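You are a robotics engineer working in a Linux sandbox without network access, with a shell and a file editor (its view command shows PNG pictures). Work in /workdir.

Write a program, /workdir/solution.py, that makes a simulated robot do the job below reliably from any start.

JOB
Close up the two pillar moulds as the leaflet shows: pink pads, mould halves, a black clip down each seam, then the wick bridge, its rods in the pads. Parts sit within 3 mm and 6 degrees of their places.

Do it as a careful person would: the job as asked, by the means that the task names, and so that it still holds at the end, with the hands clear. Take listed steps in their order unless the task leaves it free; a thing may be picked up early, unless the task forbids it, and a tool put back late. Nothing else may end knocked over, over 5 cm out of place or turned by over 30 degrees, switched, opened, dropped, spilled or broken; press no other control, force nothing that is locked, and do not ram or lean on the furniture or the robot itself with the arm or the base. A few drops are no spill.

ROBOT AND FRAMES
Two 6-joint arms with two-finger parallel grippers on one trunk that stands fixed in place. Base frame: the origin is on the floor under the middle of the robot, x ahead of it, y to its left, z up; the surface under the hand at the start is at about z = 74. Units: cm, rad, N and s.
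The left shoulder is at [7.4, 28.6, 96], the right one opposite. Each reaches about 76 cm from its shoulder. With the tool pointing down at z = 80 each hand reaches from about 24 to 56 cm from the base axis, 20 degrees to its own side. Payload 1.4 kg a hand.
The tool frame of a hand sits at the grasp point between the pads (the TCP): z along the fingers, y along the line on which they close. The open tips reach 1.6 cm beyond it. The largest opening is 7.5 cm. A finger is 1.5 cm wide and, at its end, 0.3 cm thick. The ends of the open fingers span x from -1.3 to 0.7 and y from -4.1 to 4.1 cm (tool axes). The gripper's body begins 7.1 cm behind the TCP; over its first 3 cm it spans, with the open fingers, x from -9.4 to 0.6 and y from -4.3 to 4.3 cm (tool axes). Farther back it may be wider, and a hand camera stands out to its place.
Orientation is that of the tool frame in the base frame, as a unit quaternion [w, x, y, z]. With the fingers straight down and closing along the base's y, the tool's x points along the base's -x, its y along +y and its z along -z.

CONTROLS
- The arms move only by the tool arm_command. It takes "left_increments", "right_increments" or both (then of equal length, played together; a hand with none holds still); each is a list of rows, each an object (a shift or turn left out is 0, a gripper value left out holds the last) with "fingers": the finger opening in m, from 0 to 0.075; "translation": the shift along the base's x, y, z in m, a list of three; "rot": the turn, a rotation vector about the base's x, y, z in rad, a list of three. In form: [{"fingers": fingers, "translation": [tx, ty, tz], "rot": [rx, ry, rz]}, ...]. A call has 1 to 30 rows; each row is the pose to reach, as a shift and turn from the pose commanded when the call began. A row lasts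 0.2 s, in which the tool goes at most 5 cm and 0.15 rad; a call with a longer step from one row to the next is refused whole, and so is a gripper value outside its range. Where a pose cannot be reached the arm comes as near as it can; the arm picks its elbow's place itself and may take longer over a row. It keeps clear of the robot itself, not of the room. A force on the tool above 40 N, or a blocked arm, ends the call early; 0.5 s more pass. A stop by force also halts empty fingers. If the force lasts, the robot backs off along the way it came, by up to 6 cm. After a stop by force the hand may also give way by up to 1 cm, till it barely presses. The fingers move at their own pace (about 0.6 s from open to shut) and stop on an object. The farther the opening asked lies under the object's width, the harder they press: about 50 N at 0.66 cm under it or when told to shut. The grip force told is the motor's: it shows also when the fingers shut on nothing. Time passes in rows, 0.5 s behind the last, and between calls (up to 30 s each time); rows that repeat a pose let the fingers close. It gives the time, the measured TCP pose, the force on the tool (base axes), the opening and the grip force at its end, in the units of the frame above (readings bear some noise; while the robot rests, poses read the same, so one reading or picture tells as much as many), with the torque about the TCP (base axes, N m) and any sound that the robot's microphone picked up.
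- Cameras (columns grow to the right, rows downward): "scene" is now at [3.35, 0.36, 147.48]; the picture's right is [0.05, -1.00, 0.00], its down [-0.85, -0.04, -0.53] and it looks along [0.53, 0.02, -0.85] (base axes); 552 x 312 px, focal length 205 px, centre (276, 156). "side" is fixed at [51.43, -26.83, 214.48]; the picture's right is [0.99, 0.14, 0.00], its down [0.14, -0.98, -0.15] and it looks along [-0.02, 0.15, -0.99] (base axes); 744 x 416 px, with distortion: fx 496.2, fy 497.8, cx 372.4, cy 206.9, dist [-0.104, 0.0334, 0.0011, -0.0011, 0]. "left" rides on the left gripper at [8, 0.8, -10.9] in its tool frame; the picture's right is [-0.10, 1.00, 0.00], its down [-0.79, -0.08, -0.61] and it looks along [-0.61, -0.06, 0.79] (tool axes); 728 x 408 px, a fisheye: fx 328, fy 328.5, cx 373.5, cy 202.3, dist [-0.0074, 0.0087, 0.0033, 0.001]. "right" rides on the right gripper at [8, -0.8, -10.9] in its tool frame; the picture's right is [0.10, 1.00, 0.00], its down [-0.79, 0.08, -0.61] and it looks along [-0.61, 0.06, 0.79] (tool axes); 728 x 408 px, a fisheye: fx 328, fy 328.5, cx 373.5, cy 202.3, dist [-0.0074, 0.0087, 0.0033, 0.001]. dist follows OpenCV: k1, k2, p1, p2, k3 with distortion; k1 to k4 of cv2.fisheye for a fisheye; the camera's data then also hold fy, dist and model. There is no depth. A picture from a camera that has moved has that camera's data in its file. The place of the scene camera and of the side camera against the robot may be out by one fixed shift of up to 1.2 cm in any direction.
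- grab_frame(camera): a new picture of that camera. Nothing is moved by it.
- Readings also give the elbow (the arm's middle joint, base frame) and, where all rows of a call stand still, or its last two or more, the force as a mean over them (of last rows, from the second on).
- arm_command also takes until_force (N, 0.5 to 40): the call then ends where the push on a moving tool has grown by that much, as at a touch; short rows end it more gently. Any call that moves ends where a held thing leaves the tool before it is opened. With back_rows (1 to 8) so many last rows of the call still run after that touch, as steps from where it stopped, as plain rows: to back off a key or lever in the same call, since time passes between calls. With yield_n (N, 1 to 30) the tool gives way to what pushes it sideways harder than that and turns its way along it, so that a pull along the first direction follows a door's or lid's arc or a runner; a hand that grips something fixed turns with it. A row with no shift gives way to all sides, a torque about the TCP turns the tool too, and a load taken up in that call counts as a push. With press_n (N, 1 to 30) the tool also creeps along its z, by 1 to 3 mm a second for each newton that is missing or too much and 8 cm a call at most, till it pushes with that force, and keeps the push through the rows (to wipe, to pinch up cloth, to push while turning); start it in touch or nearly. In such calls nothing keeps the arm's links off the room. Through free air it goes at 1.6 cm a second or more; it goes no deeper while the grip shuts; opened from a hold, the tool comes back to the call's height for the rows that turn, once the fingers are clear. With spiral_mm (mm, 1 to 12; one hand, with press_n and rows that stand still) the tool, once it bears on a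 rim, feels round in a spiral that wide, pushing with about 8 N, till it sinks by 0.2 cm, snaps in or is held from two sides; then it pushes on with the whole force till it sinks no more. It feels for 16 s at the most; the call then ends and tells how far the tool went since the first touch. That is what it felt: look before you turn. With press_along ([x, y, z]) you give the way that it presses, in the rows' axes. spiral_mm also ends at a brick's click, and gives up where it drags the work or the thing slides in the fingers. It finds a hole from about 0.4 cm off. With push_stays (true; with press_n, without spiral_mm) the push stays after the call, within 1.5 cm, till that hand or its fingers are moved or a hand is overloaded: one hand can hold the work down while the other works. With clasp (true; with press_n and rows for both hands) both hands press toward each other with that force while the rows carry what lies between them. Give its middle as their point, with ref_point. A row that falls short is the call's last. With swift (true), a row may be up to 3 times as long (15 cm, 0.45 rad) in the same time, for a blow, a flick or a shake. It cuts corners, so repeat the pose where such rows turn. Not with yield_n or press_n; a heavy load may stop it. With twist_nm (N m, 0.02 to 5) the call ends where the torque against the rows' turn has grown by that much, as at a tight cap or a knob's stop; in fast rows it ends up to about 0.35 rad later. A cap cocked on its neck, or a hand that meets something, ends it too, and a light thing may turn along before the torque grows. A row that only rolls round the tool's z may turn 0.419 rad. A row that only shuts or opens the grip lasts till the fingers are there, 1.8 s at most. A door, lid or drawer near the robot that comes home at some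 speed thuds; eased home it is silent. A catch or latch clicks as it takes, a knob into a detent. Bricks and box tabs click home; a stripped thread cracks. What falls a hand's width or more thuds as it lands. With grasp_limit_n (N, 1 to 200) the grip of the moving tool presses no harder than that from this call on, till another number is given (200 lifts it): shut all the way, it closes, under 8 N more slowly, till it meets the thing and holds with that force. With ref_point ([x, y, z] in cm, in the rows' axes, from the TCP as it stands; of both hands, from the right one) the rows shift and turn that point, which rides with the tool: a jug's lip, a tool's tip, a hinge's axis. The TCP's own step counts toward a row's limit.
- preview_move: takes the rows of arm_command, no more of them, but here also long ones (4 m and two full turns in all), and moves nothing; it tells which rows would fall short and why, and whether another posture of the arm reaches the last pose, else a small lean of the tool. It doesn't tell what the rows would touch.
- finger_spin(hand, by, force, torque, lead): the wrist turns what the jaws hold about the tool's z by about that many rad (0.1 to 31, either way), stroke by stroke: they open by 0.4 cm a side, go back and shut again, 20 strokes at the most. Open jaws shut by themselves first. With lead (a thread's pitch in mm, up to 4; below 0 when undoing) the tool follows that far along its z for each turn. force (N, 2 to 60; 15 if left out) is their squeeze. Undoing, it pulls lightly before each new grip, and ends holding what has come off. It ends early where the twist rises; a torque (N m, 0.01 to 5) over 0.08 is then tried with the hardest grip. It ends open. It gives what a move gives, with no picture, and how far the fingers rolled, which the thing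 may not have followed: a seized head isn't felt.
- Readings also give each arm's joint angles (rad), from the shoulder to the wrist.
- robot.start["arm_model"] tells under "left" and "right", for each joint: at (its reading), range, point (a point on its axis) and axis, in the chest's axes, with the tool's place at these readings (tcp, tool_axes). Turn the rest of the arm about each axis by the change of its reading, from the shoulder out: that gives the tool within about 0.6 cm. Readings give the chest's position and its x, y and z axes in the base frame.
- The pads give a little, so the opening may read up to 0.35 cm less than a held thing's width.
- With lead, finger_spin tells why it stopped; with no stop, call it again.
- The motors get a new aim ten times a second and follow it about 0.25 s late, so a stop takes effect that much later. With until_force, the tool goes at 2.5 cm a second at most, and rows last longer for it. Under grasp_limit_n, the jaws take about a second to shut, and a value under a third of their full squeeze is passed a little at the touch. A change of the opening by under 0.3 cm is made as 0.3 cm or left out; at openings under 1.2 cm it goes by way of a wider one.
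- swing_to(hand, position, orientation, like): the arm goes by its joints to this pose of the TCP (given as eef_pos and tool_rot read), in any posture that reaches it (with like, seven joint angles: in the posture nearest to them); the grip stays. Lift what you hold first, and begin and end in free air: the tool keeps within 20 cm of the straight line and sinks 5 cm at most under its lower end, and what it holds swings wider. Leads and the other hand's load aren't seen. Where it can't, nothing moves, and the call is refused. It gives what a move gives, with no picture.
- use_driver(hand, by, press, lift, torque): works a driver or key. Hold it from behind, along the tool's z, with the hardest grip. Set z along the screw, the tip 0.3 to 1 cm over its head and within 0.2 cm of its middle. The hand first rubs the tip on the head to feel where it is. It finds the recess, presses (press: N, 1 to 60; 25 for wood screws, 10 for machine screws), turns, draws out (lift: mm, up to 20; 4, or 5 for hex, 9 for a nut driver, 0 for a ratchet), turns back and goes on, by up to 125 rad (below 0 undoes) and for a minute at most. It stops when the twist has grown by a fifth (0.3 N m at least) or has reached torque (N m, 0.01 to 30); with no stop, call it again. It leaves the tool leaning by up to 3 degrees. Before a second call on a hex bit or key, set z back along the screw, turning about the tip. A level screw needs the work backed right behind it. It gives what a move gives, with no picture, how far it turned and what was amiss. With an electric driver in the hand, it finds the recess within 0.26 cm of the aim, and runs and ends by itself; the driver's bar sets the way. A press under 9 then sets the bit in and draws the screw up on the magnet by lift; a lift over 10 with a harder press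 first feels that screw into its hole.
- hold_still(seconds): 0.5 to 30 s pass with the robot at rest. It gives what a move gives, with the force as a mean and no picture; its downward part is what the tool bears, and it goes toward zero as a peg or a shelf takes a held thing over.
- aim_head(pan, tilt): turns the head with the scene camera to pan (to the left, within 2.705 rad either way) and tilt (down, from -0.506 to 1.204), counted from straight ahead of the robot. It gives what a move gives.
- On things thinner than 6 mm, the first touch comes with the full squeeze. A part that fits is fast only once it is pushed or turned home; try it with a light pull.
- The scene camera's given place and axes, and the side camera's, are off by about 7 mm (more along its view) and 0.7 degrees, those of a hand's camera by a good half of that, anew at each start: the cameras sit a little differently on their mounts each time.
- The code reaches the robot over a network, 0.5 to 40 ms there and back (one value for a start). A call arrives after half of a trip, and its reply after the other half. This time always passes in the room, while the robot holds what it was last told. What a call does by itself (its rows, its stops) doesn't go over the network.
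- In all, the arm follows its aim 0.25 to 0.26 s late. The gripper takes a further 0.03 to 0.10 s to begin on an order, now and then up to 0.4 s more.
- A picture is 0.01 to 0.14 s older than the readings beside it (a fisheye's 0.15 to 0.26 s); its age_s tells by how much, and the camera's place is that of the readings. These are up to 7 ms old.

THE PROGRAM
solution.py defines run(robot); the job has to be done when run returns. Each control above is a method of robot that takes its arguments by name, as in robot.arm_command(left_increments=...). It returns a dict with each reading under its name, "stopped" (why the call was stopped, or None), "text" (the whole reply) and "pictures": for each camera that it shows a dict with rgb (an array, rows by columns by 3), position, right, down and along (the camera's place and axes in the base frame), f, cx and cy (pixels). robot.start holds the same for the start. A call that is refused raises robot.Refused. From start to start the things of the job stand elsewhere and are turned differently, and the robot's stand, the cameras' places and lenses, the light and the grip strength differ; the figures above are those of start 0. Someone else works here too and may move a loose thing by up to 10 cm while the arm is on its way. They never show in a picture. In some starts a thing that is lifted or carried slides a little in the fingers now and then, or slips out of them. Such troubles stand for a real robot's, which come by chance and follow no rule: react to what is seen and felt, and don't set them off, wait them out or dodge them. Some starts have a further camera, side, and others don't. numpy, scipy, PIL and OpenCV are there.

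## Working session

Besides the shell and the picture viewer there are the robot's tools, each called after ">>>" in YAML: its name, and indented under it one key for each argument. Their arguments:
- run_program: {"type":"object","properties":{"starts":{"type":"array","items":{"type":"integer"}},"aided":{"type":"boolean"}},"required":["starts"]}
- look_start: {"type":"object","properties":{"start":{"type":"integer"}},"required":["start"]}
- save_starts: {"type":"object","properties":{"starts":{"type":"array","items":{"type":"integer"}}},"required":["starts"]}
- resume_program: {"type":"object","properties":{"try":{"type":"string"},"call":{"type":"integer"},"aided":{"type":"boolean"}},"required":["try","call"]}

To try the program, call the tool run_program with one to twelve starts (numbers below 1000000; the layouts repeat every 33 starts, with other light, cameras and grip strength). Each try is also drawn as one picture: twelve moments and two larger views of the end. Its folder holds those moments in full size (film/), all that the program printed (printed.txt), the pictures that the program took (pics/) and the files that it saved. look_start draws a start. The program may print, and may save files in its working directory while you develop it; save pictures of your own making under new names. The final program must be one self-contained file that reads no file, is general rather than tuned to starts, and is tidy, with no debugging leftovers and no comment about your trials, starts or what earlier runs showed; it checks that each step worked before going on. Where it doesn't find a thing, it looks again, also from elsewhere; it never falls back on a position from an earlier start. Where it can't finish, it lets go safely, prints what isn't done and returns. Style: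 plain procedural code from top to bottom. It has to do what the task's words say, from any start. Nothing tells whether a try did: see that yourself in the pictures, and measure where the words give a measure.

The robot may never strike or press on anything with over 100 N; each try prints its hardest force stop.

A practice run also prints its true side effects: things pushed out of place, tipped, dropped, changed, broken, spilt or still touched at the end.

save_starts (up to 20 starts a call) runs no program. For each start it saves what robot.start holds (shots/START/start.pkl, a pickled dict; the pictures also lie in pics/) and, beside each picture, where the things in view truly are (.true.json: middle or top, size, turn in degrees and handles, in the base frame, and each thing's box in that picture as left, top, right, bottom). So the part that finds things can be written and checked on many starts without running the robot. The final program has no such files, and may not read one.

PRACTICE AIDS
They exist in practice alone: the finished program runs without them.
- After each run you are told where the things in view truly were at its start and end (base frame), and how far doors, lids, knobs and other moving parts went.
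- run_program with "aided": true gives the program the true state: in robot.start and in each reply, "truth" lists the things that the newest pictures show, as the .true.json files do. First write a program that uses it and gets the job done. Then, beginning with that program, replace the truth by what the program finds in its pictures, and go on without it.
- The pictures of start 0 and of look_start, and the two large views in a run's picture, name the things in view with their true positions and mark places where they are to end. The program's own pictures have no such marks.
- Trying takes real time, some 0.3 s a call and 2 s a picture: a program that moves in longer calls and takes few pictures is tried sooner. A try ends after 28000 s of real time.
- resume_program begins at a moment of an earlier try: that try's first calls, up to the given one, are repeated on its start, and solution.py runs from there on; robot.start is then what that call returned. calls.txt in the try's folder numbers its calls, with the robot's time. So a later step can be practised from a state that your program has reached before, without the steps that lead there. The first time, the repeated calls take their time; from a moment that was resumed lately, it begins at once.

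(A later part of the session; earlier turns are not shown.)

```bash
cd /workdir/dev/src; cat 4_vision* 5_search*
```

```text
# ---------------------------------------------------------------- pictures

def soft(value, width):
    """A smooth step from 0 to 1 where the value passes 0."""
    return np.clip(0.5 + value * np.float32(0.2 / width), 0, 1)


def make_view(picture, eye, mount):
    """A picture with, for each pixel, how well it fits each colour. The table top is the white card."""
    rgb = np.asarray(picture["rgb"], np.float32)
    logs = np.log(cv2.GaussianBlur(rgb, (0, 0), 0.7) + 4)
    some = logs[::4, ::4].reshape(-1, 3)
    some = some[(abs(some[:, 0] - some[:, 1] - 0.1) < 0.09) & (abs(some[:, 1] - some[:, 2] - 0.16) < 0.08)]
    if len(some) > 400:
        some = some[some[:, 1] > np.percentile(some[:, 1], 90) - 0.35]
        some = some[some[:, 1] - some[:, 2] > np.percentile(some[:, 1] - some[:, 2], 80) - 0.06]
        eye["white"] = np.median(some, 0)
    red, green, blue = cv2.split(logs - eye["white"])
    a, b, light = red - green, green - blue, np.maximum(np.maximum(red, green), blue)
    colours = [soft(-a - 0.2, 0.03) * soft(0.24 - abs(b + 0.13), 0.03),
               soft(a - 0.27, 0.03) * soft(b - 0.1, 0.05) * soft(b - a + 0.25, 0.03),
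               soft(a - b - 0.45, 0.08) * soft(a + 0.8 * b, 0.03) * soft(-b - 0.1 * a, 0.02),
               soft(a + b - 0.24, 0.04) * soft(0.28 - a, 0.02) * soft(0.15 - abs(b - a - 0.09), 0.02),
               soft(-light - 0.38, 0.05) * soft(a + 0.2, 0.03) * soft(0.17 - a, 0.04)
               * np.maximum(soft(-light - 0.8, 0.08), soft(-a - b - 0.08, 0.03))]
    linear = cv2.GaussianBlur((rgb / np.exp(eye["white"])) ** 2, (0, 0), 0.5)
    return {"picture": picture, "eye": eye, "mount": mount, "colours": colours, "linear": linear,
            "tint": (a, b, light), "size": np.array(rgb.shape[1::-1])}


def camera_of(view):
    return place(view["eye"]) @ view["mount"]


def lens(view, points):
    """Pixels of points given in the camera's axes."""
    picture = view["picture"]
    if picture.get("model") == "fisheye":
        off_axis = np.hypot(points[..., 0], points[..., 1]) + 1e-9
        angle = np.arctan2(off_axis, points[..., 2])
        scale = angle * np.polyval(np.r_[picture["dist"][::-1], 1], angle ** 2) / off_axis
    else:
        scale = 1 / np.maximum(points[..., 2], 1e-3)
    focal = np.array([picture["f"], picture.get("fy", picture["f"])])
    return points[..., :2] * scale[..., None] * focal + [picture["cx"], picture["cy"]]


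def project(view, points):
    return lens(view, apply(inverse(camera_of(view)), points))


def rays_of(view, pixels):
    """The rays through these pixels, in the camera's axes."""
    picture = view["picture"]
    flat = (np.asarray(pixels, float) - [picture["cx"], picture["cy"]]) / picture["f"]
    depth = np.ones(flat.shape[:-1] + (1,))
    if picture.get("model") == "fisheye":
        bent = np.linalg.norm(flat, axis=-1, keepdims=True) + 1e-9
        depth = bent / np.tan(bent / np.polyval(np.r_[picture["dist"][::-1], 1], bent ** 2))
    return unit(np.concatenate([flat, depth], -1))


def on_level(view, pixels, level):
    """Where the rays through these pixels meet a level; far away if they never do."""
    camera = camera_of(view)
    rays = rays_of(view, pixels) @ camera[:3, :3].T
    return camera[:3, 3] + rays * (level - camera[2, 3]) / np.minimum(rays[..., 2:], -1e-3)


def in_picture(view, pixels, border=4):
    inside = ((pixels > border) & (pixels < view["size"] - 1 - border)).all(-1)
    if view["picture"].get("model") == "fisheye":
        inside &= np.linalg.norm(pixels - view["size"] / 2, axis=-1) < 0.47 * view["size"][0]
    return inside


def pixels_per_cm(view, point):
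    return view["picture"]["f"] / np.linalg.norm(point - camera_of(view)[:3, 3], axis=-1)


def sample(image, pixels, how=cv2.INTER_LINEAR):
    return cv2.remap(image, pixels.astype(np.float32), None, how, borderMode=cv2.BORDER_REPLICATE)


def sample_colours(view, colours, pixels):
    """How well each row of pixels fits the colour given for that row."""
    fits = np.zeros(pixels.shape[:2], np.float32)
    for colour in set(colours):
        fits[colours == colour] = sample(view["colours"][colour], pixels[colours == colour])
    return fits


# ---------------------------------------------------------------- fitting the shapes to a picture

def cast(view, rays):
    """Depth, colour and normal of the first face that each ray from the camera meets."""
    depth, colour, normal = np.full(len(rays), 1e4), np.full(len(rays), BACKGROUND), np.zeros((len(rays), 3))
    to_camera = inverse(camera_of(view))
    for body in solids():
        shape, T = shape_of(body), to_camera @ place(body)
        middle = apply(T, shape["middle"])
        gap = middle @ middle - shape["radius"] ** 2
        near = np.flatnonzero(rays @ middle > np.sqrt(gap)) if gap > 0 else np.arange(len(rays))
        if not len(near):
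            continue
        quads, normals = apply(T, shape["quads"]), shape["normals"] @ T[:3, :3].T
        offsets = (normals * quads[:, 0]).sum(1)
        facing = np.flatnonzero(offsets < 0)
        if not len(facing):
            continue
        fences = np.cross(quads[facing], np.roll(quads[facing], -1, 1))
        inside = np.ones((len(near), len(facing)), bool)
        for side in range(4):
            inside &= rays[near] @ fences[:, side].T <= 0
        ray, face = np.nonzero(inside)
        ray, face = near[ray], facing[face]
        reach = offsets[face] / np.minimum((rays[ray] * normals[face]).sum(1), -1e-9)
        np.minimum.at(depth, ray, reach)
        first = reach <= depth[ray]
        colour[ray[first]], normal[ray[first]] = shape["colours"][face[first]], normals[face[first]]
    return depth, colour, normal


def pick_rows(table, rows):
    return {name: column[rows] for name, column in table.items()}


def visible_marks(view, bodies):
    """The edge marks of these bodies that the picture should show, with the colours on either side."""
    to_camera, focal, parts = inverse(camera_of(view)), view["picture"]["f"], [np.zeros((0, 11))]
    for body in bodies:
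        T, marks = to_camera @ place(body), shape_of(body)["marks"]
        marks = marks[::int(np.ceil(min(4.5, shape_of(body)["radius"]) / pixels_per_cm(view, middle_of(body))))]
        parts.append(np.c_[marks[:, :3], apply(T, marks[:, :3]), marks[:, 3:6] @ T[:3, :3].T,
                           marks[:, 6] + 1000 * body["number"], np.full(len(marks), body["number"])])
    rows = np.concatenate(parts)
    rows = rows[in_picture(view, lens(view, rows[:, 3:6]))
                & (np.linalg.norm(np.cross(unit(rows[:, 3:6]), rows[:, 6:9]), axis=1) > 0.25)]
    points, along = rows[:, 3:6], rows[:, 6:9]
    rays, distance, pixels = unit(points), np.linalg.norm(points, axis=1), lens(view, points)
    sideways = unit(np.cross(rays, along)) / focal
    beside = np.concatenate([unit(rays + sideways * offset) for offset in (-2.2, -0.3, 0.3, 2.2)])
    depth, colour, normal = cast(view, beside)
    depth, colour, normal = depth.reshape(4, -1), colour.reshape(4, -1), normal.reshape(4, -1, 3)
    outline = colour[1] != colour[2]
    alone = (abs(normal[0] - normal[1]).sum(1) < 0.1) & (abs(normal[3] - normal[2]).sum(1) < 0.1)
    crease = alone & ((normal[1] * normal[2]).sum(1) < 0.9)
    usable = ((abs(np.minimum(depth[1], depth[2]) - distance) < 0.2 + distance / focal) & (outline | crease)
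              & (colour[0] == colour[1]) & (colour[3] == colour[2]) & (colour != UNMODELLED).all(0))
    across = unit((lens(view, points + along * 0.01) - pixels)[:, ::-1] * [1, -1])
    across *= np.sign((across * (lens(view, rays + sideways) - pixels)).sum(1))[:, None]
    return pick_rows({"local": rows[:, :3], "edge": rows[:, 9].astype(int), "owner": rows[:, 10].astype(int),
                      "across": across, "before": colour[1], "after": colour[2], "outline": outline,
                      "noise": np.hypot(np.where(alone & outline, 0.3, 0.5), 0.015 * focal / distance)}, usable)


def mark_points(marks):
    points = np.zeros_like(marks["local"])
    for number in set(marks["owner"]):
        own = marks["owner"] == number
        points[own] = apply(place(WORLD["bodies"][number]), marks["local"][own])
    return points


def pixel_motion(view, marks, bodies):
    """The marks' pixels, and how they move when each of these bodies is nudged."""
    points = mark_points(marks)
    pixels = project(view, points)
    slope = np.stack([(project(view, points + 1e-3 * axis) - pixels) * 1e3 for axis in (X, Y, Z)], 2)
    motion = np.zeros((len(points), 2, 6 * len(bodies)))
    for column, body in enumerate(bodies):
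        riders = np.array([rides_on(other, body) for other in WORLD["bodies"]])
        share = riders[marks["owner"]].astype(float) - (body is view["eye"])
        moved, axes = share != 0, frame_of(body)[:3, :3]
        shift = slope[moved] * share[moved, None, None]
        turn = np.cross((points[moved] - place(body)[:3, 3])[:, None], shift)
        motion[moved, :, 6 * column:6 * column + 6] = np.concatenate([shift @ axes, turn @ axes], 2)
    return pixels, motion


def find_edges(view, marks, pixels, reach):
    """For each mark, how far across it lies the nearest strong edge of the right colours, and if any does."""
    reach = np.broadcast_to(reach, len(pixels))[:, None]
    steps = np.arange(-np.ceil(reach.max()) - 2.5, np.ceil(reach.max()) + 2.6, 0.5)
    line = pixels[:, None] + steps[:, None] * marks["across"][:, None]
    along = marks["across"][:, None, ::-1] * [0.7, -0.7]
    profile = sum(sample(view["linear"], line + side * along, cv2.INTER_CUBIC) for side in (-1, 1)) / 2
    level = np.sqrt(np.maximum((profile[:, 5:-3] + profile[:, 3:-5]).sum(2) / 6, 0.02))
    change = np.linalg.norm(profile[:, 5:-3] - profile[:, 3:-5], axis=2)
    both_sides, one_side = 1, 0
    for own, other, beside in ((marks["before"], marks["after"], line[:, :-8]), (marks["after"], marks["before"], line[:, 8:])):
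        fit, bare = sample_colours(view, np.where(own == BACKGROUND, other, own), beside), own[:, None] == BACKGROUND
        both_sides, one_side = both_sides * np.where(bare, 1 - fit, fit), np.maximum(one_side, fit * ~bare)
    gate, steps, rows = np.maximum(both_sides, 0.4 * one_side * (reach < 4)), steps[4:-4], np.arange(len(pixels))
    peak = (change >= np.roll(change, 1, 1)) & (change > np.roll(change, -1, 1)) & (abs(steps) <= reach)
    score = change / level * gate * (gate > 0.2) * peak * np.exp(-0.7 * (steps / reach) ** 2)
    best = score.argmax(1).clip(1, len(steps) - 2)
    low, top, high = change[rows, best - 1], change[rows, best], change[rows, best + 1]
    offset = steps[best] + 0.25 * (low - high) / np.minimum(low - 2 * top + high, -1e-6)
    found = (score[rows, best] > 0.045) & (marks["outline"] | (reach[:, 0] < 4))
    return np.where(found, offset, 0), found


def rough_fit(view, marks, body):
    """Try many poses of one body within its uncertainty and keep the one whose outlines part the colours best."""
    pixels, motion = pixel_motion(view, marks, [body])
    rows = np.flatnonzero(marks["outline"] & motion.any((1, 2)))
    if len(rows) < 12:
        return
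    rows = rows[::1 + len(rows) // 300]
    marks, pixels = pick_rows(marks, rows), pixels[rows]
    root = np.linalg.cholesky(cov_of([body]))
    motion = (motion[rows] @ root).astype(np.float32)
    blur = np.median(np.linalg.norm(motion, axis=(1, 2)))
    colour = np.minimum(marks["before"], marks["after"])
    inward = (marks["across"] * np.where(marks["after"] == colour, 1, -1)[:, None])[:, None]
    weight = np.bincount(marks["owner"])[marks["owner"]] ** -0.5
    dice, best, scatter, width = np.random.default_rng(0), np.zeros(6), np.eye(6) * 1.5, blur / 3
    while width > 1.2:
        tries = np.r_[[best], dice.multivariate_normal(best, scatter, 700)]
        spots = pixels[:, None] + (motion @ tries.T.astype(np.float32)).transpose(0, 2, 1)
        depth = inward * dice.uniform(1.5, 1.5 + width, (len(rows), 1, 1))
        parted = sample_colours(view, colour, spots + depth) * (1 - sample_colours(view, colour, spots - depth))
        score = weight @ parted / weight.sum() - 0.003 * (tries ** 2).sum(1)
        good = tries[np.argsort(-score)[:25]]
        best, scatter, width = good[0], 0.7 * np.cov(good.T) + 0.05 * scatter, width * 0.6
    body["T"] = nudged(body["T"], root @ best)


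def fine_fit(view, marks, bodies, expected, cov, reaches):
    """Move the bodies till the marks lie on the picture's edges. Returns their new covariance."""
    if not len(marks["owner"]):
        return cov
    prior = np.linalg.inv(cov)
    share = np.minimum(1, 2 / np.bincount(marks["edge"])[marks["edge"]])
    for most in reaches:
        pixels, motion = pixel_motion(view, marks, bodies)
        slope = (motion * marks["across"][:, :, None]).sum(1)
        reach = np.clip(3 * np.sqrt(((slope @ cov) * slope).sum(1)), 2, most)
        offset, found = find_edges(view, marks, pixels, reach)
        pull = prior @ np.concatenate([step_between(body["T"], T) for body, T in zip(bodies, expected)])
        noise, left = np.maximum(marks["noise"], reach / 7), offset
        for tolerance in (0.7, 0.4, 0.3):
            weight = found * share / noise ** 2 / (1 + (left / (tolerance * reach)) ** 2) ** 2
            information = prior + slope.T @ (slope * weight[:, None])
            step = np.linalg.solve(information, pull + slope.T @ (weight * offset))
            left = offset - slope @ step
        for body, own in zip(bodies, step.reshape(-1, 6)):
            body["T"] = nudged(body["T"], own)
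    cov = np.linalg.inv(information)
    return (cov + cov.T) / 2


def grade(view, marks, bodies):
    """Note for each body how many outline marks are in view and what share of its marks lie on edges."""
    good = np.zeros(len(marks["owner"]))
    if len(good):
        offset, found = find_edges(view, marks, project(view, mark_points(marks)), 2.5)
        good = found * np.exp(-0.5 * (offset / (0.6 + marks["noise"])) ** 2)
    for body in bodies:
        own = marks["owner"] == body["number"]
        outline, creases = good[own & marks["outline"]], good[own & ~marks["outline"]]
        body["seen"], body["creases"] = len(outline), creases.sum() / (len(creases) + 5)
        body["agrees"] = max((outline.sum() + share * creases.sum()) / max(len(outline) + share * len(creases), 1)
                             for share in (0, 0.5))
# ---------------------------------------------------------------- searching a picture for things

GROUND = np.stack(np.meshgrid(np.arange(20.0, 100), np.arange(-80.0, 80), [TABLE], indexing="ij"), -1)[:, :, 0]


def table_region(view, covered):
    """Which points of GROUND the head's picture shows as table, the covered pixels counting as such."""
    a, b, light = view["tint"]
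    bare = (abs(a) < 0.06) & (abs(b) < 0.045) & (light > -0.5) | cv2.dilate(np.uint8(covered), np.ones((5, 5)))
    pixels = project(view, GROUND)
    table = sample(cv2.medianBlur(bare, 5), pixels, cv2.INTER_NEAREST) * in_picture(view, pixels, 0)
    _, labels, stats, _ = cv2.connectedComponentsWithStats(cv2.morphologyEx(table, cv2.MORPH_OPEN, np.ones((5, 5))))
    return labels == 1 + np.argmax(np.r_[stats[1:, 4], 0])


def outline_table(view):
    region = table_region(view, sum(view["colours"][:DARK]) > 0.3)
    WORLD["table"] = cv2.convexHull(np.float32(np.r_[WORLD["table"], GROUND[region][:, :2]]))[:, 0]


def on_table(point):
    return point[0] > 13 and cv2.pointPolygonTest(WORLD["table"], point[:2].tolist(), True) > (-8 if point[0] < 25 else -3)


def level_under(point):
    """The height of what a thing at this point would rest on: the base's plate, the block or the table."""
    for body in things("loose"):
        level = {"base": PLATE_TOP, "block": BLOCK_TOP}.get(body["kind"])
        if level and (abs(apply(inverse(place(body)), point)) < shape_of(body)["half size"])[:2].all():
            return TABLE + level
    return TABLE


def expected_colours(view):
    """For each pixel, the colour of the known body that it should show."""
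    grid = np.stack(np.meshgrid(*(np.arange(1.5, count, 4) for count in view["size"])), -1)
    colour = cast(view, rays_of(view, grid).reshape(-1, 3))[1].reshape(grid.shape[:2])
    colour = np.where(in_picture(view, grid, 0), colour, UNMODELLED).astype(np.uint8)
    return cv2.erode(cv2.resize(colour, tuple(view["size"]), interpolation=cv2.INTER_NEAREST), np.ones((5, 5)))


def silhouette(view, shape, T, centre, scale):
    """A small picture of the shape's colour numbers round this pixel."""
    quads = apply(inverse(camera_of(view)) @ T, shape["quads"])
    shown = ((face_normals(quads) * quads[:, 0]).sum(1) < 0) & (shape["colours"] != UNMODELLED)
    corners = np.round(((lens(view, quads[shown]) - centre) * scale + 32) * 16).astype(np.int32)
    canvas = np.full((65, 65), BACKGROUND, np.uint8)
    for quad, colour in zip(corners, shape["colours"][shown]):
        cv2.fillConvexPoly(canvas, quad, int(colour), shift=4)
    return canvas


def resting_at(view, kind, turned, pixel, level):
    """The pose in which a thing, so turned, rests on this level with its middle at this pixel."""
    T = on_support(kind, turned, level)
    middle = apply(T, SHAPES[kind]["middle"])
    return pose(on_level(view, pixel, middle[2]) - middle) @ T


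def likely_poses(view, kind, evidence, patch, stances, level):
    """The poses whose silhouettes best cover a patch (left, top, width, height, area), with how well they do."""
    shape, centre = SHAPES[kind], patch[:2] + patch[2:4] / 2
    scale = 26 / shape["radius"] / pixels_per_cm(view, on_level(view, centre, level + shape["middle"][2]))
    half = (patch[2:4] * scale / 2).astype(int) + 38
    grid = centre + np.stack(np.meshgrid(*(np.arange(-count, count + 1) for count in half)), -1) / scale
    crops = {colour: sample(image, grid) for colour, image in evidence.items()}
    poses = []
    for stance, period in stances:
        circle = []
        for yaw in np.arange(0, period, 7.5):
            turned = pose(turn=Z * yaw * DEG) @ stance
            canvas = silhouette(view, shape, resting_at(view, kind, turned, centre, level), centre, scale)
            cover = sum(cv2.matchTemplate(crop, (canvas == colour).astype(np.float32), cv2.TM_CCORR)
                        for colour, crop in crops.items())
            _, best, _, corner = cv2.minMaxLoc(cover)
            circle.append((best / scale / np.sqrt(patch[4] * (canvas != BACKGROUND).sum() + 1.0),
                           resting_at(view, kind, turned, grid[corner[1] + 32, corner[0] + 32], level)))
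        poses += [entry for i, entry in enumerate(circle)
                  if entry[0] >= max(0.15, circle[i - 1][0], circle[(i + 1) % len(circle)][0])]
    return sorted(poses, key=lambda entry: -entry[0])[:2 + len(stances)]


def unhidden(view, points, slack):
    """Which of these points the picture should show, if what lies this close before them doesn't count."""
    points = apply(inverse(camera_of(view)), points)
    return in_picture(view, lens(view, points)) & (cast(view, unit(points))[0] > np.linalg.norm(points, axis=1) - slack)


def share_in_view(view, thing):
    return unhidden(view, apply(place(thing), shape_of(thing)["corners"]), 2 * shape_of(thing)["radius"]).mean()


def match_of(body):
    return body["agrees"] * body["seen"] / (body["seen"] + 3) + 0.15 * body["creases"]


def try_pose(view, body, T, cov):
    """Fit one body alone, beginning at this pose. Returns how well it then matches the picture, and its pose."""
    body["T"] = T
    for reaches in ((8, 5, 3), (3, 2)):
        marks = visible_marks(view, [rider for rider in WORLD["bodies"] if rides_on(rider, body)])
        fine_fit(view, marks, [body], [T], cov, reaches)
    grade(view, marks, [body])
    return match_of(body), body["T"]


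def credit(view, body, score):
    """A match's score, less if it is half hidden, off the table or where a like thing proved not to be."""
    middle = middle_of(body)
    refuted = sum(kind == body["kind"] and np.linalg.norm(spot - middle) < 2.5 for kind, spot in WORLD["refuted"])
    return score * min(1, share_in_view(view, body) + 0.4) * on_table(middle) - 0.08 * min(refuted, 3), body["T"]


def best_match(view, body, expected):
    """The best score and pose for a lost body: where it last was, or on a patch that nothing else explains."""
    kind = "loaded block" if body["kind"] == "block" and things("stored") else body["kind"]
    shape, last, evidence, starts = SHAPES[kind], body["T"], {}, [(0.5, body["T"])]
    for colour in set(shape["colours"]) - {UNMODELLED}:
        fits = view["colours"][colour]
        evidence[colour] = fits * ((expected != colour) & (expected != UNMODELLED)) - (1 - fits) * (expected == BACKGROUND)
    patches = cv2.connectedComponentsWithStats((evidence[shape["colours"][0]] > 0.1).astype(np.uint8))[2][1:]
    for patch in patches[patches[:, 4] > 10]:
        spot = on_level(view, patch[:2] + patch[2:4] / 2, TABLE + min(shape["middle"][2], 3))
        radius, level = shape["radius"] * pixels_per_cm(view, spot), level_under(spot)
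        sized = 0.1 < patch[4] / radius ** 2 < 8 and patch[2:4].max() > 0.7 * radius
        if sized and on_table(spot) and (body["fell"] or level == TABLE):
            starts += likely_poses(view, kind, evidence, patch, STANCES[kind][:None if body["fell"] else 1], level)
    body["state"], matches = "loose", []
    for cover, T in starts:
        fit, _ = try_pose(view, body, T, spread(0.5, 0.03, 0.1, 6))
        matches.append(credit(view, body, 0.65 * fit + 0.35 * cover))
    body.update(state="lost", T=last)
    return max(matches, key=lambda match: match[0])


def search(view):
    """Find as many of the lost things as this picture shows clearly."""
    found, hopeless = [], set()
    while True:
        wanted = {body["kind"]: body for body in things("lost") if body["kind"] not in hopeless}
        if not wanted:
            return found
        first = next(iter(wanted))
        rivals = [body for kind, body in wanted.items() if kind == first or kind[:3] == first[:3] == "pad"]
        expected = expected_colours(view)
        (score, T), body = max(((best_match(view, body, expected), body) for body in rivals), key=lambda pair: pair[0][0])
        TRACE("search", body["kind"], round(score, 2), T[:3, 3].round(1))
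        if score < 0.5:
            hopeless.add(first)
        else:
            set_loose(body, T, spread(1.5, 0.03, 0.1, 8))
            body["slot"] = np.zeros(6)
            found.append(body)
```

```bash
cd /workdir/dev/src; cat 6_track* 7_motion*
```

```text
# ---------------------------------------------------------------- keeping track from picture to picture

UNREST, SEAT_PLAY = spread(0.02, 0.002, 0.01, 0.2), spread(0.07, 0.03, 0.7, 1.2)
STEADY_ERROR, POSTURE_ERROR = spread(1.0, 1.0, 3.0, 3.0), spread(0.6, 0.6, 1.6, 1.6)


def allow_for_motion(eye, joints):
    """A camera's error has a steady part, and a part that changes as the joints move."""
    kept = np.exp(-np.linalg.norm(joints - eye["joints"]) / 1.2 - 0.02)
    own, steady = rows_of([eye]), rows_of([eye["steady"]])
    mix = np.eye(len(WORLD["cov"]))
    mix[own, own], mix[own, steady] = kept, 1 - kept
    WORLD["cov"] = mix @ WORLD["cov"] @ mix.T
    loosen(eye, (1 - kept ** 2) * eye["unsteady"])
    eye["T"] = nudged(eye["T"], (1 - kept) * step_between(eye["T"], eye["steady"]["T"]))
    eye["joints"] = joints


def fit_all(view, shown, expected):
    """Fit the edges of the shown bodies together. Returns the covariance that results."""
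    for reaches in ((12, 8, 5), (4, 3, 2)):
        marks = visible_marks(view, shown)
        cov = fine_fit(view, marks, WORLD["bodies"], expected, WORLD["cov"], reaches)
    grade(view, marks, shown)
    return cov


def doubtful(body):
    return body["seen"] >= 12 and body["agrees"] < 0.5


def forget(thing):
    """Count a thing as lost. If a part is lost at the same spot again, it may be lying down."""
    middle = middle_of(thing)
    relocate(thing, place(thing), np.eye(6))
    thing.update(state="lost", seat=None, kind="unread clip" if thing["kind"] == "clip" else thing["kind"])
    thing["fell"] |= any(kind == thing["kind"] and np.linalg.norm(spot - middle) < 4 for kind, spot in WORLD["refuted"])
    WORLD["refuted"].append((thing["kind"], middle))


def plainly_gone(view, thing):
    near = view["eye"] is WORLD["eyes"]["scene"] or pixels_per_cm(view, middle_of(thing)) > 8
    return thing["agrees"] < 0.35 and near and share_in_view(view, thing) > 0.5


def find_nearby(view, thing):
    """Try to fit a loose thing that is not quite where it was thought to be. Tells whether that worked."""
    T, seen, agreed, kept = thing["T"], thing["seen"], thing["agrees"], WORLD["cov"].copy()
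    flat = abs(on_support(thing["kind"], T)[2, 3] - T[2, 3]) < 0.2
    lever = T[:3, 3] - middle_of(thing)
    leeway = spread(0.6, 0.02, 0.1, 8, lever) if flat else spread(0.4, 0.4, 7, 4, lever)
    loosen(thing, leeway)
    rough_fit(view, visible_marks(view, [thing]), thing)
    try_pose(view, thing, thing["T"], leeway / 4)
    TRACE("nearby", thing["kind"], thing["number"], thing["state"], seen, round(agreed, 2), thing["seen"], round(thing["agrees"], 2), np.round(apart(T, thing["T"]), 2))
    if thing["seen"] > max(15, 0.6 * seen) and thing["agrees"] > max(0.65, agreed + 0.2):
        return True
    WORLD["cov"] = kept
    thing.update(T=T, seen=seen, agrees=agreed)
    return False


def follow_slide(view, thing, slides):
    """See whether a held or just seated thing matches the picture clearly better when slid down this far."""
    T, grades = thing["T"], {name: thing[name] for name in ("seen", "agrees", "creases")}
    matches = [(match_of(thing) + 0.1, T, grades)]
    for slide in slides if grades["agrees"] < 0.92 else ():
        score, slid = try_pose(view, thing, pose(-slide * frame_of(thing)[2, :3]) @ thing["first rest"], 6 * thing["play"])
        if thing["seen"] >= max(15, 0.7 * grades["seen"]):
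            matches.append((score, slid, {name: thing[name] for name in grades}))
    score, slid, grades = max(matches, key=lambda match: match[0])
    thing.update(T=slid, **grades)
    if slid is not T:
        TRACE("slid", thing["kind"], round(matches[0][0] - 0.1, 2), round(score, 2), thing["seen"], (step_between(thing["rest"], slid) * np.repeat([10, 1 / DEG], 3)).round(1))
        thing["rest"] = slid


def track(view):
    """Bring all poses in line with a picture, and forget loose things that are plainly not where they were."""
    eye, expected = view["eye"], [body["T"] for body in WORLD["bodies"]]
    in_hand = [body for body in solids() if rides_on(body, eye)][-1:]
    shown = [body for body in solids() if body["kind"] != "fingers" and body["state"] != "held"] + in_hand
    shown += [thing for thing in things("held") if thing["offered"] and not rides_on(thing, eye)]
    marks = visible_marks(view, shown)
    for body in [eye] + in_hand:
        rough_fit(view, marks, body)
    cov = fit_all(view, shown, expected)
    misfits = [body for body in shown if doubtful(body) and body["state"] != "fixed"]
    if misfits:
        sound = [body for body in shown if not any(body is misfit for misfit in misfits)]
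        fit_all(view, sound, expected)
        for thing in (thing for thing in misfits if thing["state"] == "loose"):
            if find_nearby(view, thing):
                sound.append(thing)
            elif plainly_gone(view, thing):
                TRACE("forget", thing["kind"], thing["number"])
                forget(thing)
            expected[thing["number"]] = thing["T"]
        cov = fit_all(view, sound, expected)
    WORLD["cov"] = cov
    for thing in things("held"):
        if rides_on(thing, eye):
            follow_slide(view, thing, (0, 0.3, 0.6, 0.9))


def probe_light(view, points):
    """The brightness at those rows of points that the picture shows; nothing if they look too close together."""
    pixels = project(view, points)
    across, along = pixels[0, -1] - pixels[0, 0], pixels[-1, 0] - pixels[0, 0]
    rows = unhidden(view, points.reshape(-1, 3), 0.15).reshape(len(points), -1).all(1)
    if rows.sum() < 4 or abs(np.linalg.det([across, along])) < 6 * np.linalg.norm([across, along], axis=1).max():
        return None
    return np.log(sample(view["linear"], pixels[rows]).sum(2) + 0.003) / 2


def read_clip(view, clip):
    """Weigh which side of a clip has the slot, a black stripe down its middle, and which of its ends is closed."""
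    side = np.array([[[-0.97, y, z] for y in (-0.68, -0.15, 0.15, 0.68)] for z in np.linspace(1.5, 3.7, 7)])
    end = np.array([[[x, y, CLIP_HEIGHT] for y in np.linspace(-0.6, 0.6, 5)] for x in np.linspace(-0.6, 0.6, 5)])
    quarters, T, votes = [pose(turn=Z * turn * np.pi / 2) for turn in range(4)], place(clip), np.zeros(6)
    steep = abs(unit(camera_of(view)[:3, 3] - middle_of(clip)) @ T[:3, 2]) > 0.87
    for number, quarter in enumerate(quarters):
        light = probe_light(view, apply(T @ quarter, side))
        if light is not None:
            stripe = np.median(light[:, [0, 3]].min(1) - light[:, 1:3].min(1))
            votes[number] = 2 * (stripe > 0.5) - (np.median(np.ptp(light[:, 1:3], axis=1)) + abs(stripe) < 0.25 and not steep)
    for number, flip in ((4, np.eye(4)), (5, upended("clip"))) if clip["fell"] else ():
        light = probe_light(view, apply(T @ flip, end))
        if light is not None:
            votes[number] = 1 * (np.ptp(light) > 0.7) - (np.ptp(light) < 0.4)
    TRACE("stripe", clip["number"], votes, clip["slot"])
    slot = clip["slot"] = np.clip(clip["slot"] + votes, -1, 3)
    second, first = np.argsort(slot[:4])[-2:]
    if slot[first] > slot[second] and (slot[4] != slot[5] or not clip["fell"]):
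        turn = quarters[first] @ (upended("clip") if slot[4] > slot[5] else np.eye(4))
        clip.update(kind="clip", T=clip["T"] @ turn, slot=np.array([slot[first], -1, -1, -1, -1, 0]))
    else:
        clip["kind"] = "unread clip"


def square_up(view, clip):
    """A clip looks much the same in other turns about its length; keep the one that matches best."""
    T = clip["T"]
    matches = [(match_of(clip) + 0.05, T)]
    matches += [try_pose(view, clip, T @ pose(turn=Z * turn * DEG), spread(0.2, 0.02, 0.1, 8)) for turn in (-30, 30, 45)]
    clip["T"] = max(matches, key=lambda match: match[0])[1]
    grade(view, visible_marks(view, [clip]), [clip])
    if apart(T, clip["T"])[1] > 15 * DEG:
        TRACE("squared", clip["number"], [round(match[0], 2) for match in matches])
        loosen(clip, spread(0.1, 0, 0, 4))
        clip.update(kind="unread clip", slot=np.zeros(6))


def given_pose(picture):
    return pose_from_axes(*(picture[name] for name in ("position", "right", "down", "along")))


def take_in(camera, picture, joints):
    """Learn what a picture tells."""
    eye = WORLD["eyes"][camera]
    eye["reading"] = given_pose(picture) @ inverse(eye["mount"])
    allow_for_motion(eye, joints)
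    for thing in things("loose"):
        loosen(thing, UNREST)
    for thing in things("held", "seated", "stored"):
        relocate(thing, frame_of(thing) @ thing["rest"], thing["play"], thing["parent"])
    view = make_view(picture, eye, eye["mount"])
    track(view)
    if camera == "scene":
        outline_table(view)
    if search(view):
        track(view)
    for clip in things("loose"):
        if clip["kind"].endswith("clip") and clip["seen"] > 25:
            if clip["agrees"] < 0.88 and abs(clip["T"][2, 2]) > 0.9:
                square_up(view, clip)
            if clip["agrees"] > 0.7:
                read_clip(view, clip)
    return view


def look(camera):
    picture = WORLD["robot"].grab_frame(camera=camera)["pictures"][camera]
    return take_in(camera, picture, WORLD["joints"][camera])
# ---------------------------------------------------------------- moving the arms

PINCH = np.array([0.2, 0.0, 1.0])     # the middle of the fingers' hold, in tool axes
CARRY_LEVEL = TABLE + 13.5
PARKED = {hand: np.array([0.8 * side, -0.25, 1.9, 1.2, 0, 0]) for hand, side in SIDE.items()}
WIND_UP = np.array([0.012, -0.018, -0.016, 0.032, 0.028, 0.018])
GRIPPER_CORNERS = np.array([[x, side * y, z] for side in (-1, 1) for x, y, z in (
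    (0.7, 1.5, 1.6), (-0.3, 1.5, 1.6), (-9.4, 4.7, -6.6), (1.0, 6.0, -6.6), (8.7, 2.2, -9.8), (10.2, 2.2, -11.7))])


class Setback(Exception):
    """A step did not work; the part is to be looked for and tried again."""


def note(reply):
    """Keep the readings of a reply."""
    for hand, arm in WORLD["arms"].items():
        turn = Rotation.from_quat(np.roll(reply[hand + "_tool_rot"], -1)).as_rotvec()
        arm["eye"]["reading"] = pose(reply[hand + "_eef_pos"], turn)
        arm["fingers"]["opening"] = max(reply[hand + "_gripper_width"], 0)
        arm["force"] = np.array(reply[hand + "_wrist_force"])
        WORLD["joints"][hand] = np.array(reply[hand + "_joint angles"])
    WORLD["joints"]["scene"] = np.array(reply["head pan, tilt"])


def finger_pose(hand):
    return place(WORLD["arms"][hand]["fingers"])


def held_by(hand):
    return next((thing for thing in things("held") if thing["parent"] is WORLD["arms"][hand]["fingers"]), None)


def as_read(hand, poses):
    """What the arm reads when its fingers truly have these poses."""
    arm = WORLD["arms"][hand]
    return poses @ inverse(arm["eye"]["T"] @ arm["fingers"]["T"])


def play(hand, commands, opening=None):
    """Command these poses, one a row."""
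    arm = WORLD["arms"][hand]
    for first in range(0, len(commands), 22):
        chunk = commands[first:first + 22]
        steps = [step_between(arm["command"], T) for T in chunk]
        grip = {} if opening is None else {"fingers": float(opening) / 100}
        rows = [{"translation": (step[:3] / 100).tolist(), "rot": step[3:].tolist(), **grip} for step in steps]
        reply = WORLD["robot"].arm_command(**{hand + "_increments": rows})
        note(reply)
        arm["command"] = arm["eye"]["reading"] if reply["stopped"] else chunk[-1]
        if reply["stopped"]:
            raise Setback(reply["stopped"])


def rows_along(hand, nodes, speed=4.0):
    """Rows that lead from the present command through these commands, beginning and ending gently."""
    nodes = [WORLD["arms"][hand]["command"]] + list(nodes)
    steps = np.array([step_between(a, b) for a, b in zip(nodes, nodes[1:])])
    lengths = np.maximum(np.linalg.norm(steps[:, :3], axis=1) / speed, np.linalg.norm(steps[:, 3:], axis=1) / 0.135)
    ends = np.r_[0, np.cumsum(lengths + 1e-6)]
    count = int(np.ceil(ends[-1])) + 2
    pace = np.minimum(np.minimum(np.arange(count), np.arange(count)[::-1]) + 1, 3)
    marks = np.interp(np.cumsum(pace) / pace.sum() * ends[-1], ends, np.arange(len(nodes))) - 1e-9
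    return [nudged(nodes[int(mark)], steps[int(mark)] * (mark % 1)) for mark in marks]


def command_for(hand, goal):
    """The command that should take the fingers to a pose close by, the arm trailing it as it does now."""
    return nudged(WORLD["arms"][hand]["command"], step_between(finger_pose(hand), goal))


def glide(hand, goal, speed=1.0):
    rows = rows_along(hand, [command_for(hand, goal)], speed)
    play(hand, rows + rows[-1:])


def steer(hand, goal):
    """Come down on a pose close by, every joint arriving from the same side each time, so that its slack repeats."""
    joints = solve_arm(hand, command_for(hand, within_reach(hand, goal)))[0]
    way = [tool_pose(hand, np.clip(joints + share * WIND_UP, JOINT_LOW, JOINT_HIGH)) for share in (1, 0.6, 0.3, 0.1, 0, 0)]
    play(hand, rows_along(hand, way[:1], 2.0) + way)


def set_fingers(hand, opening):
    play(hand, [WORLD["arms"][hand]["command"]] * 3, opening)


def lowest_point(hand, T):
    """The height of the lowest point of the gripper and its load, with the fingers at this pose."""
    thing = held_by(hand)
    load = apply(thing["T"], shape_of(thing)["corners"]) if thing else np.zeros((0, 3))
    return apply(T, np.r_[GRIPPER_CORNERS, load])[:, 2].min()


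def within_reach(hand, T):
    """This pose of the fingers, leaned about the foot of their load no more than the arm needs."""
    thing = held_by(hand)
    pivot = apply(T, thing["T"][:3, 3] if thing else PINCH)
    axis = unit(np.cross(apply(T, -WRIST_TO_TCP) - SHOULDER[hand], Z))
    leans = sorted(np.arange(-30, 70, 2), key=abs)
    leaned = np.array([turned_about(T, pivot, axis * lean * DEG) for lean in leans])
    best = leaned[np.minimum(solve_arm(hand, as_read(hand, leaned))[1], 0).argmax()]
    return raised(best, max(0, lowest_point(hand, T) - lowest_point(hand, best)))


def way_out(T):
    """The direction in which open fingers at this pose leave a part: upward, but within their own plane."""
    return unit(Z - T[2, 1] * T[:3, 1] - abs(T[2, 1]) * 3 * T[:3, 2])


def way_up(hand, T):
    """Poses of the fingers from T straight up to where all is clear of the things on the table."""
    height = max(0, CARRY_LEVEL - lowest_point(hand, T))
    return [within_reach(hand, raised(T, lift)) for lift in np.linspace(0, height, 1 + int(np.ceil(height / 1.5)))]


def travel(hand, goal, opening=None):
    """Take the fingers up, across and down to a pose."""
    arm = WORLD["arms"][hand]
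    up, down = way_up(hand, finger_pose(hand)), way_up(hand, goal)[::-1]
    ends = np.clip(solve_arm(hand, as_read(hand, np.array([up[-1], down[0]])))[0], JOINT_LOW, JOINT_HIGH)
    error = inverse(as_read(hand, np.eye(4)))
    across = [way_up(hand, tool_pose(hand, joints) @ error)[-1] for joints in np.linspace(*ends, 14)[1:-1]]
    rows = rows_along(hand, as_read(hand, np.array(up[1:] + across + down)))
    play(hand, rows + rows[-1:], opening)
    distance, angle = apart(arm["command"], arm["eye"]["reading"])
    if distance > 1.8 or angle > 3 * DEG:
        TRACE("resync", distance, angle)
        arm["command"] = arm["eye"]["reading"]


def park(hand):
    """Take an arm out of the other's way and out of the head's view."""
    goal = tool_pose(hand, PARKED[hand])
    if apart(WORLD["arms"][hand]["eye"]["reading"], goal)[0] > 4:
        travel(hand, goal @ inverse(as_read(hand, np.eye(4))))
```

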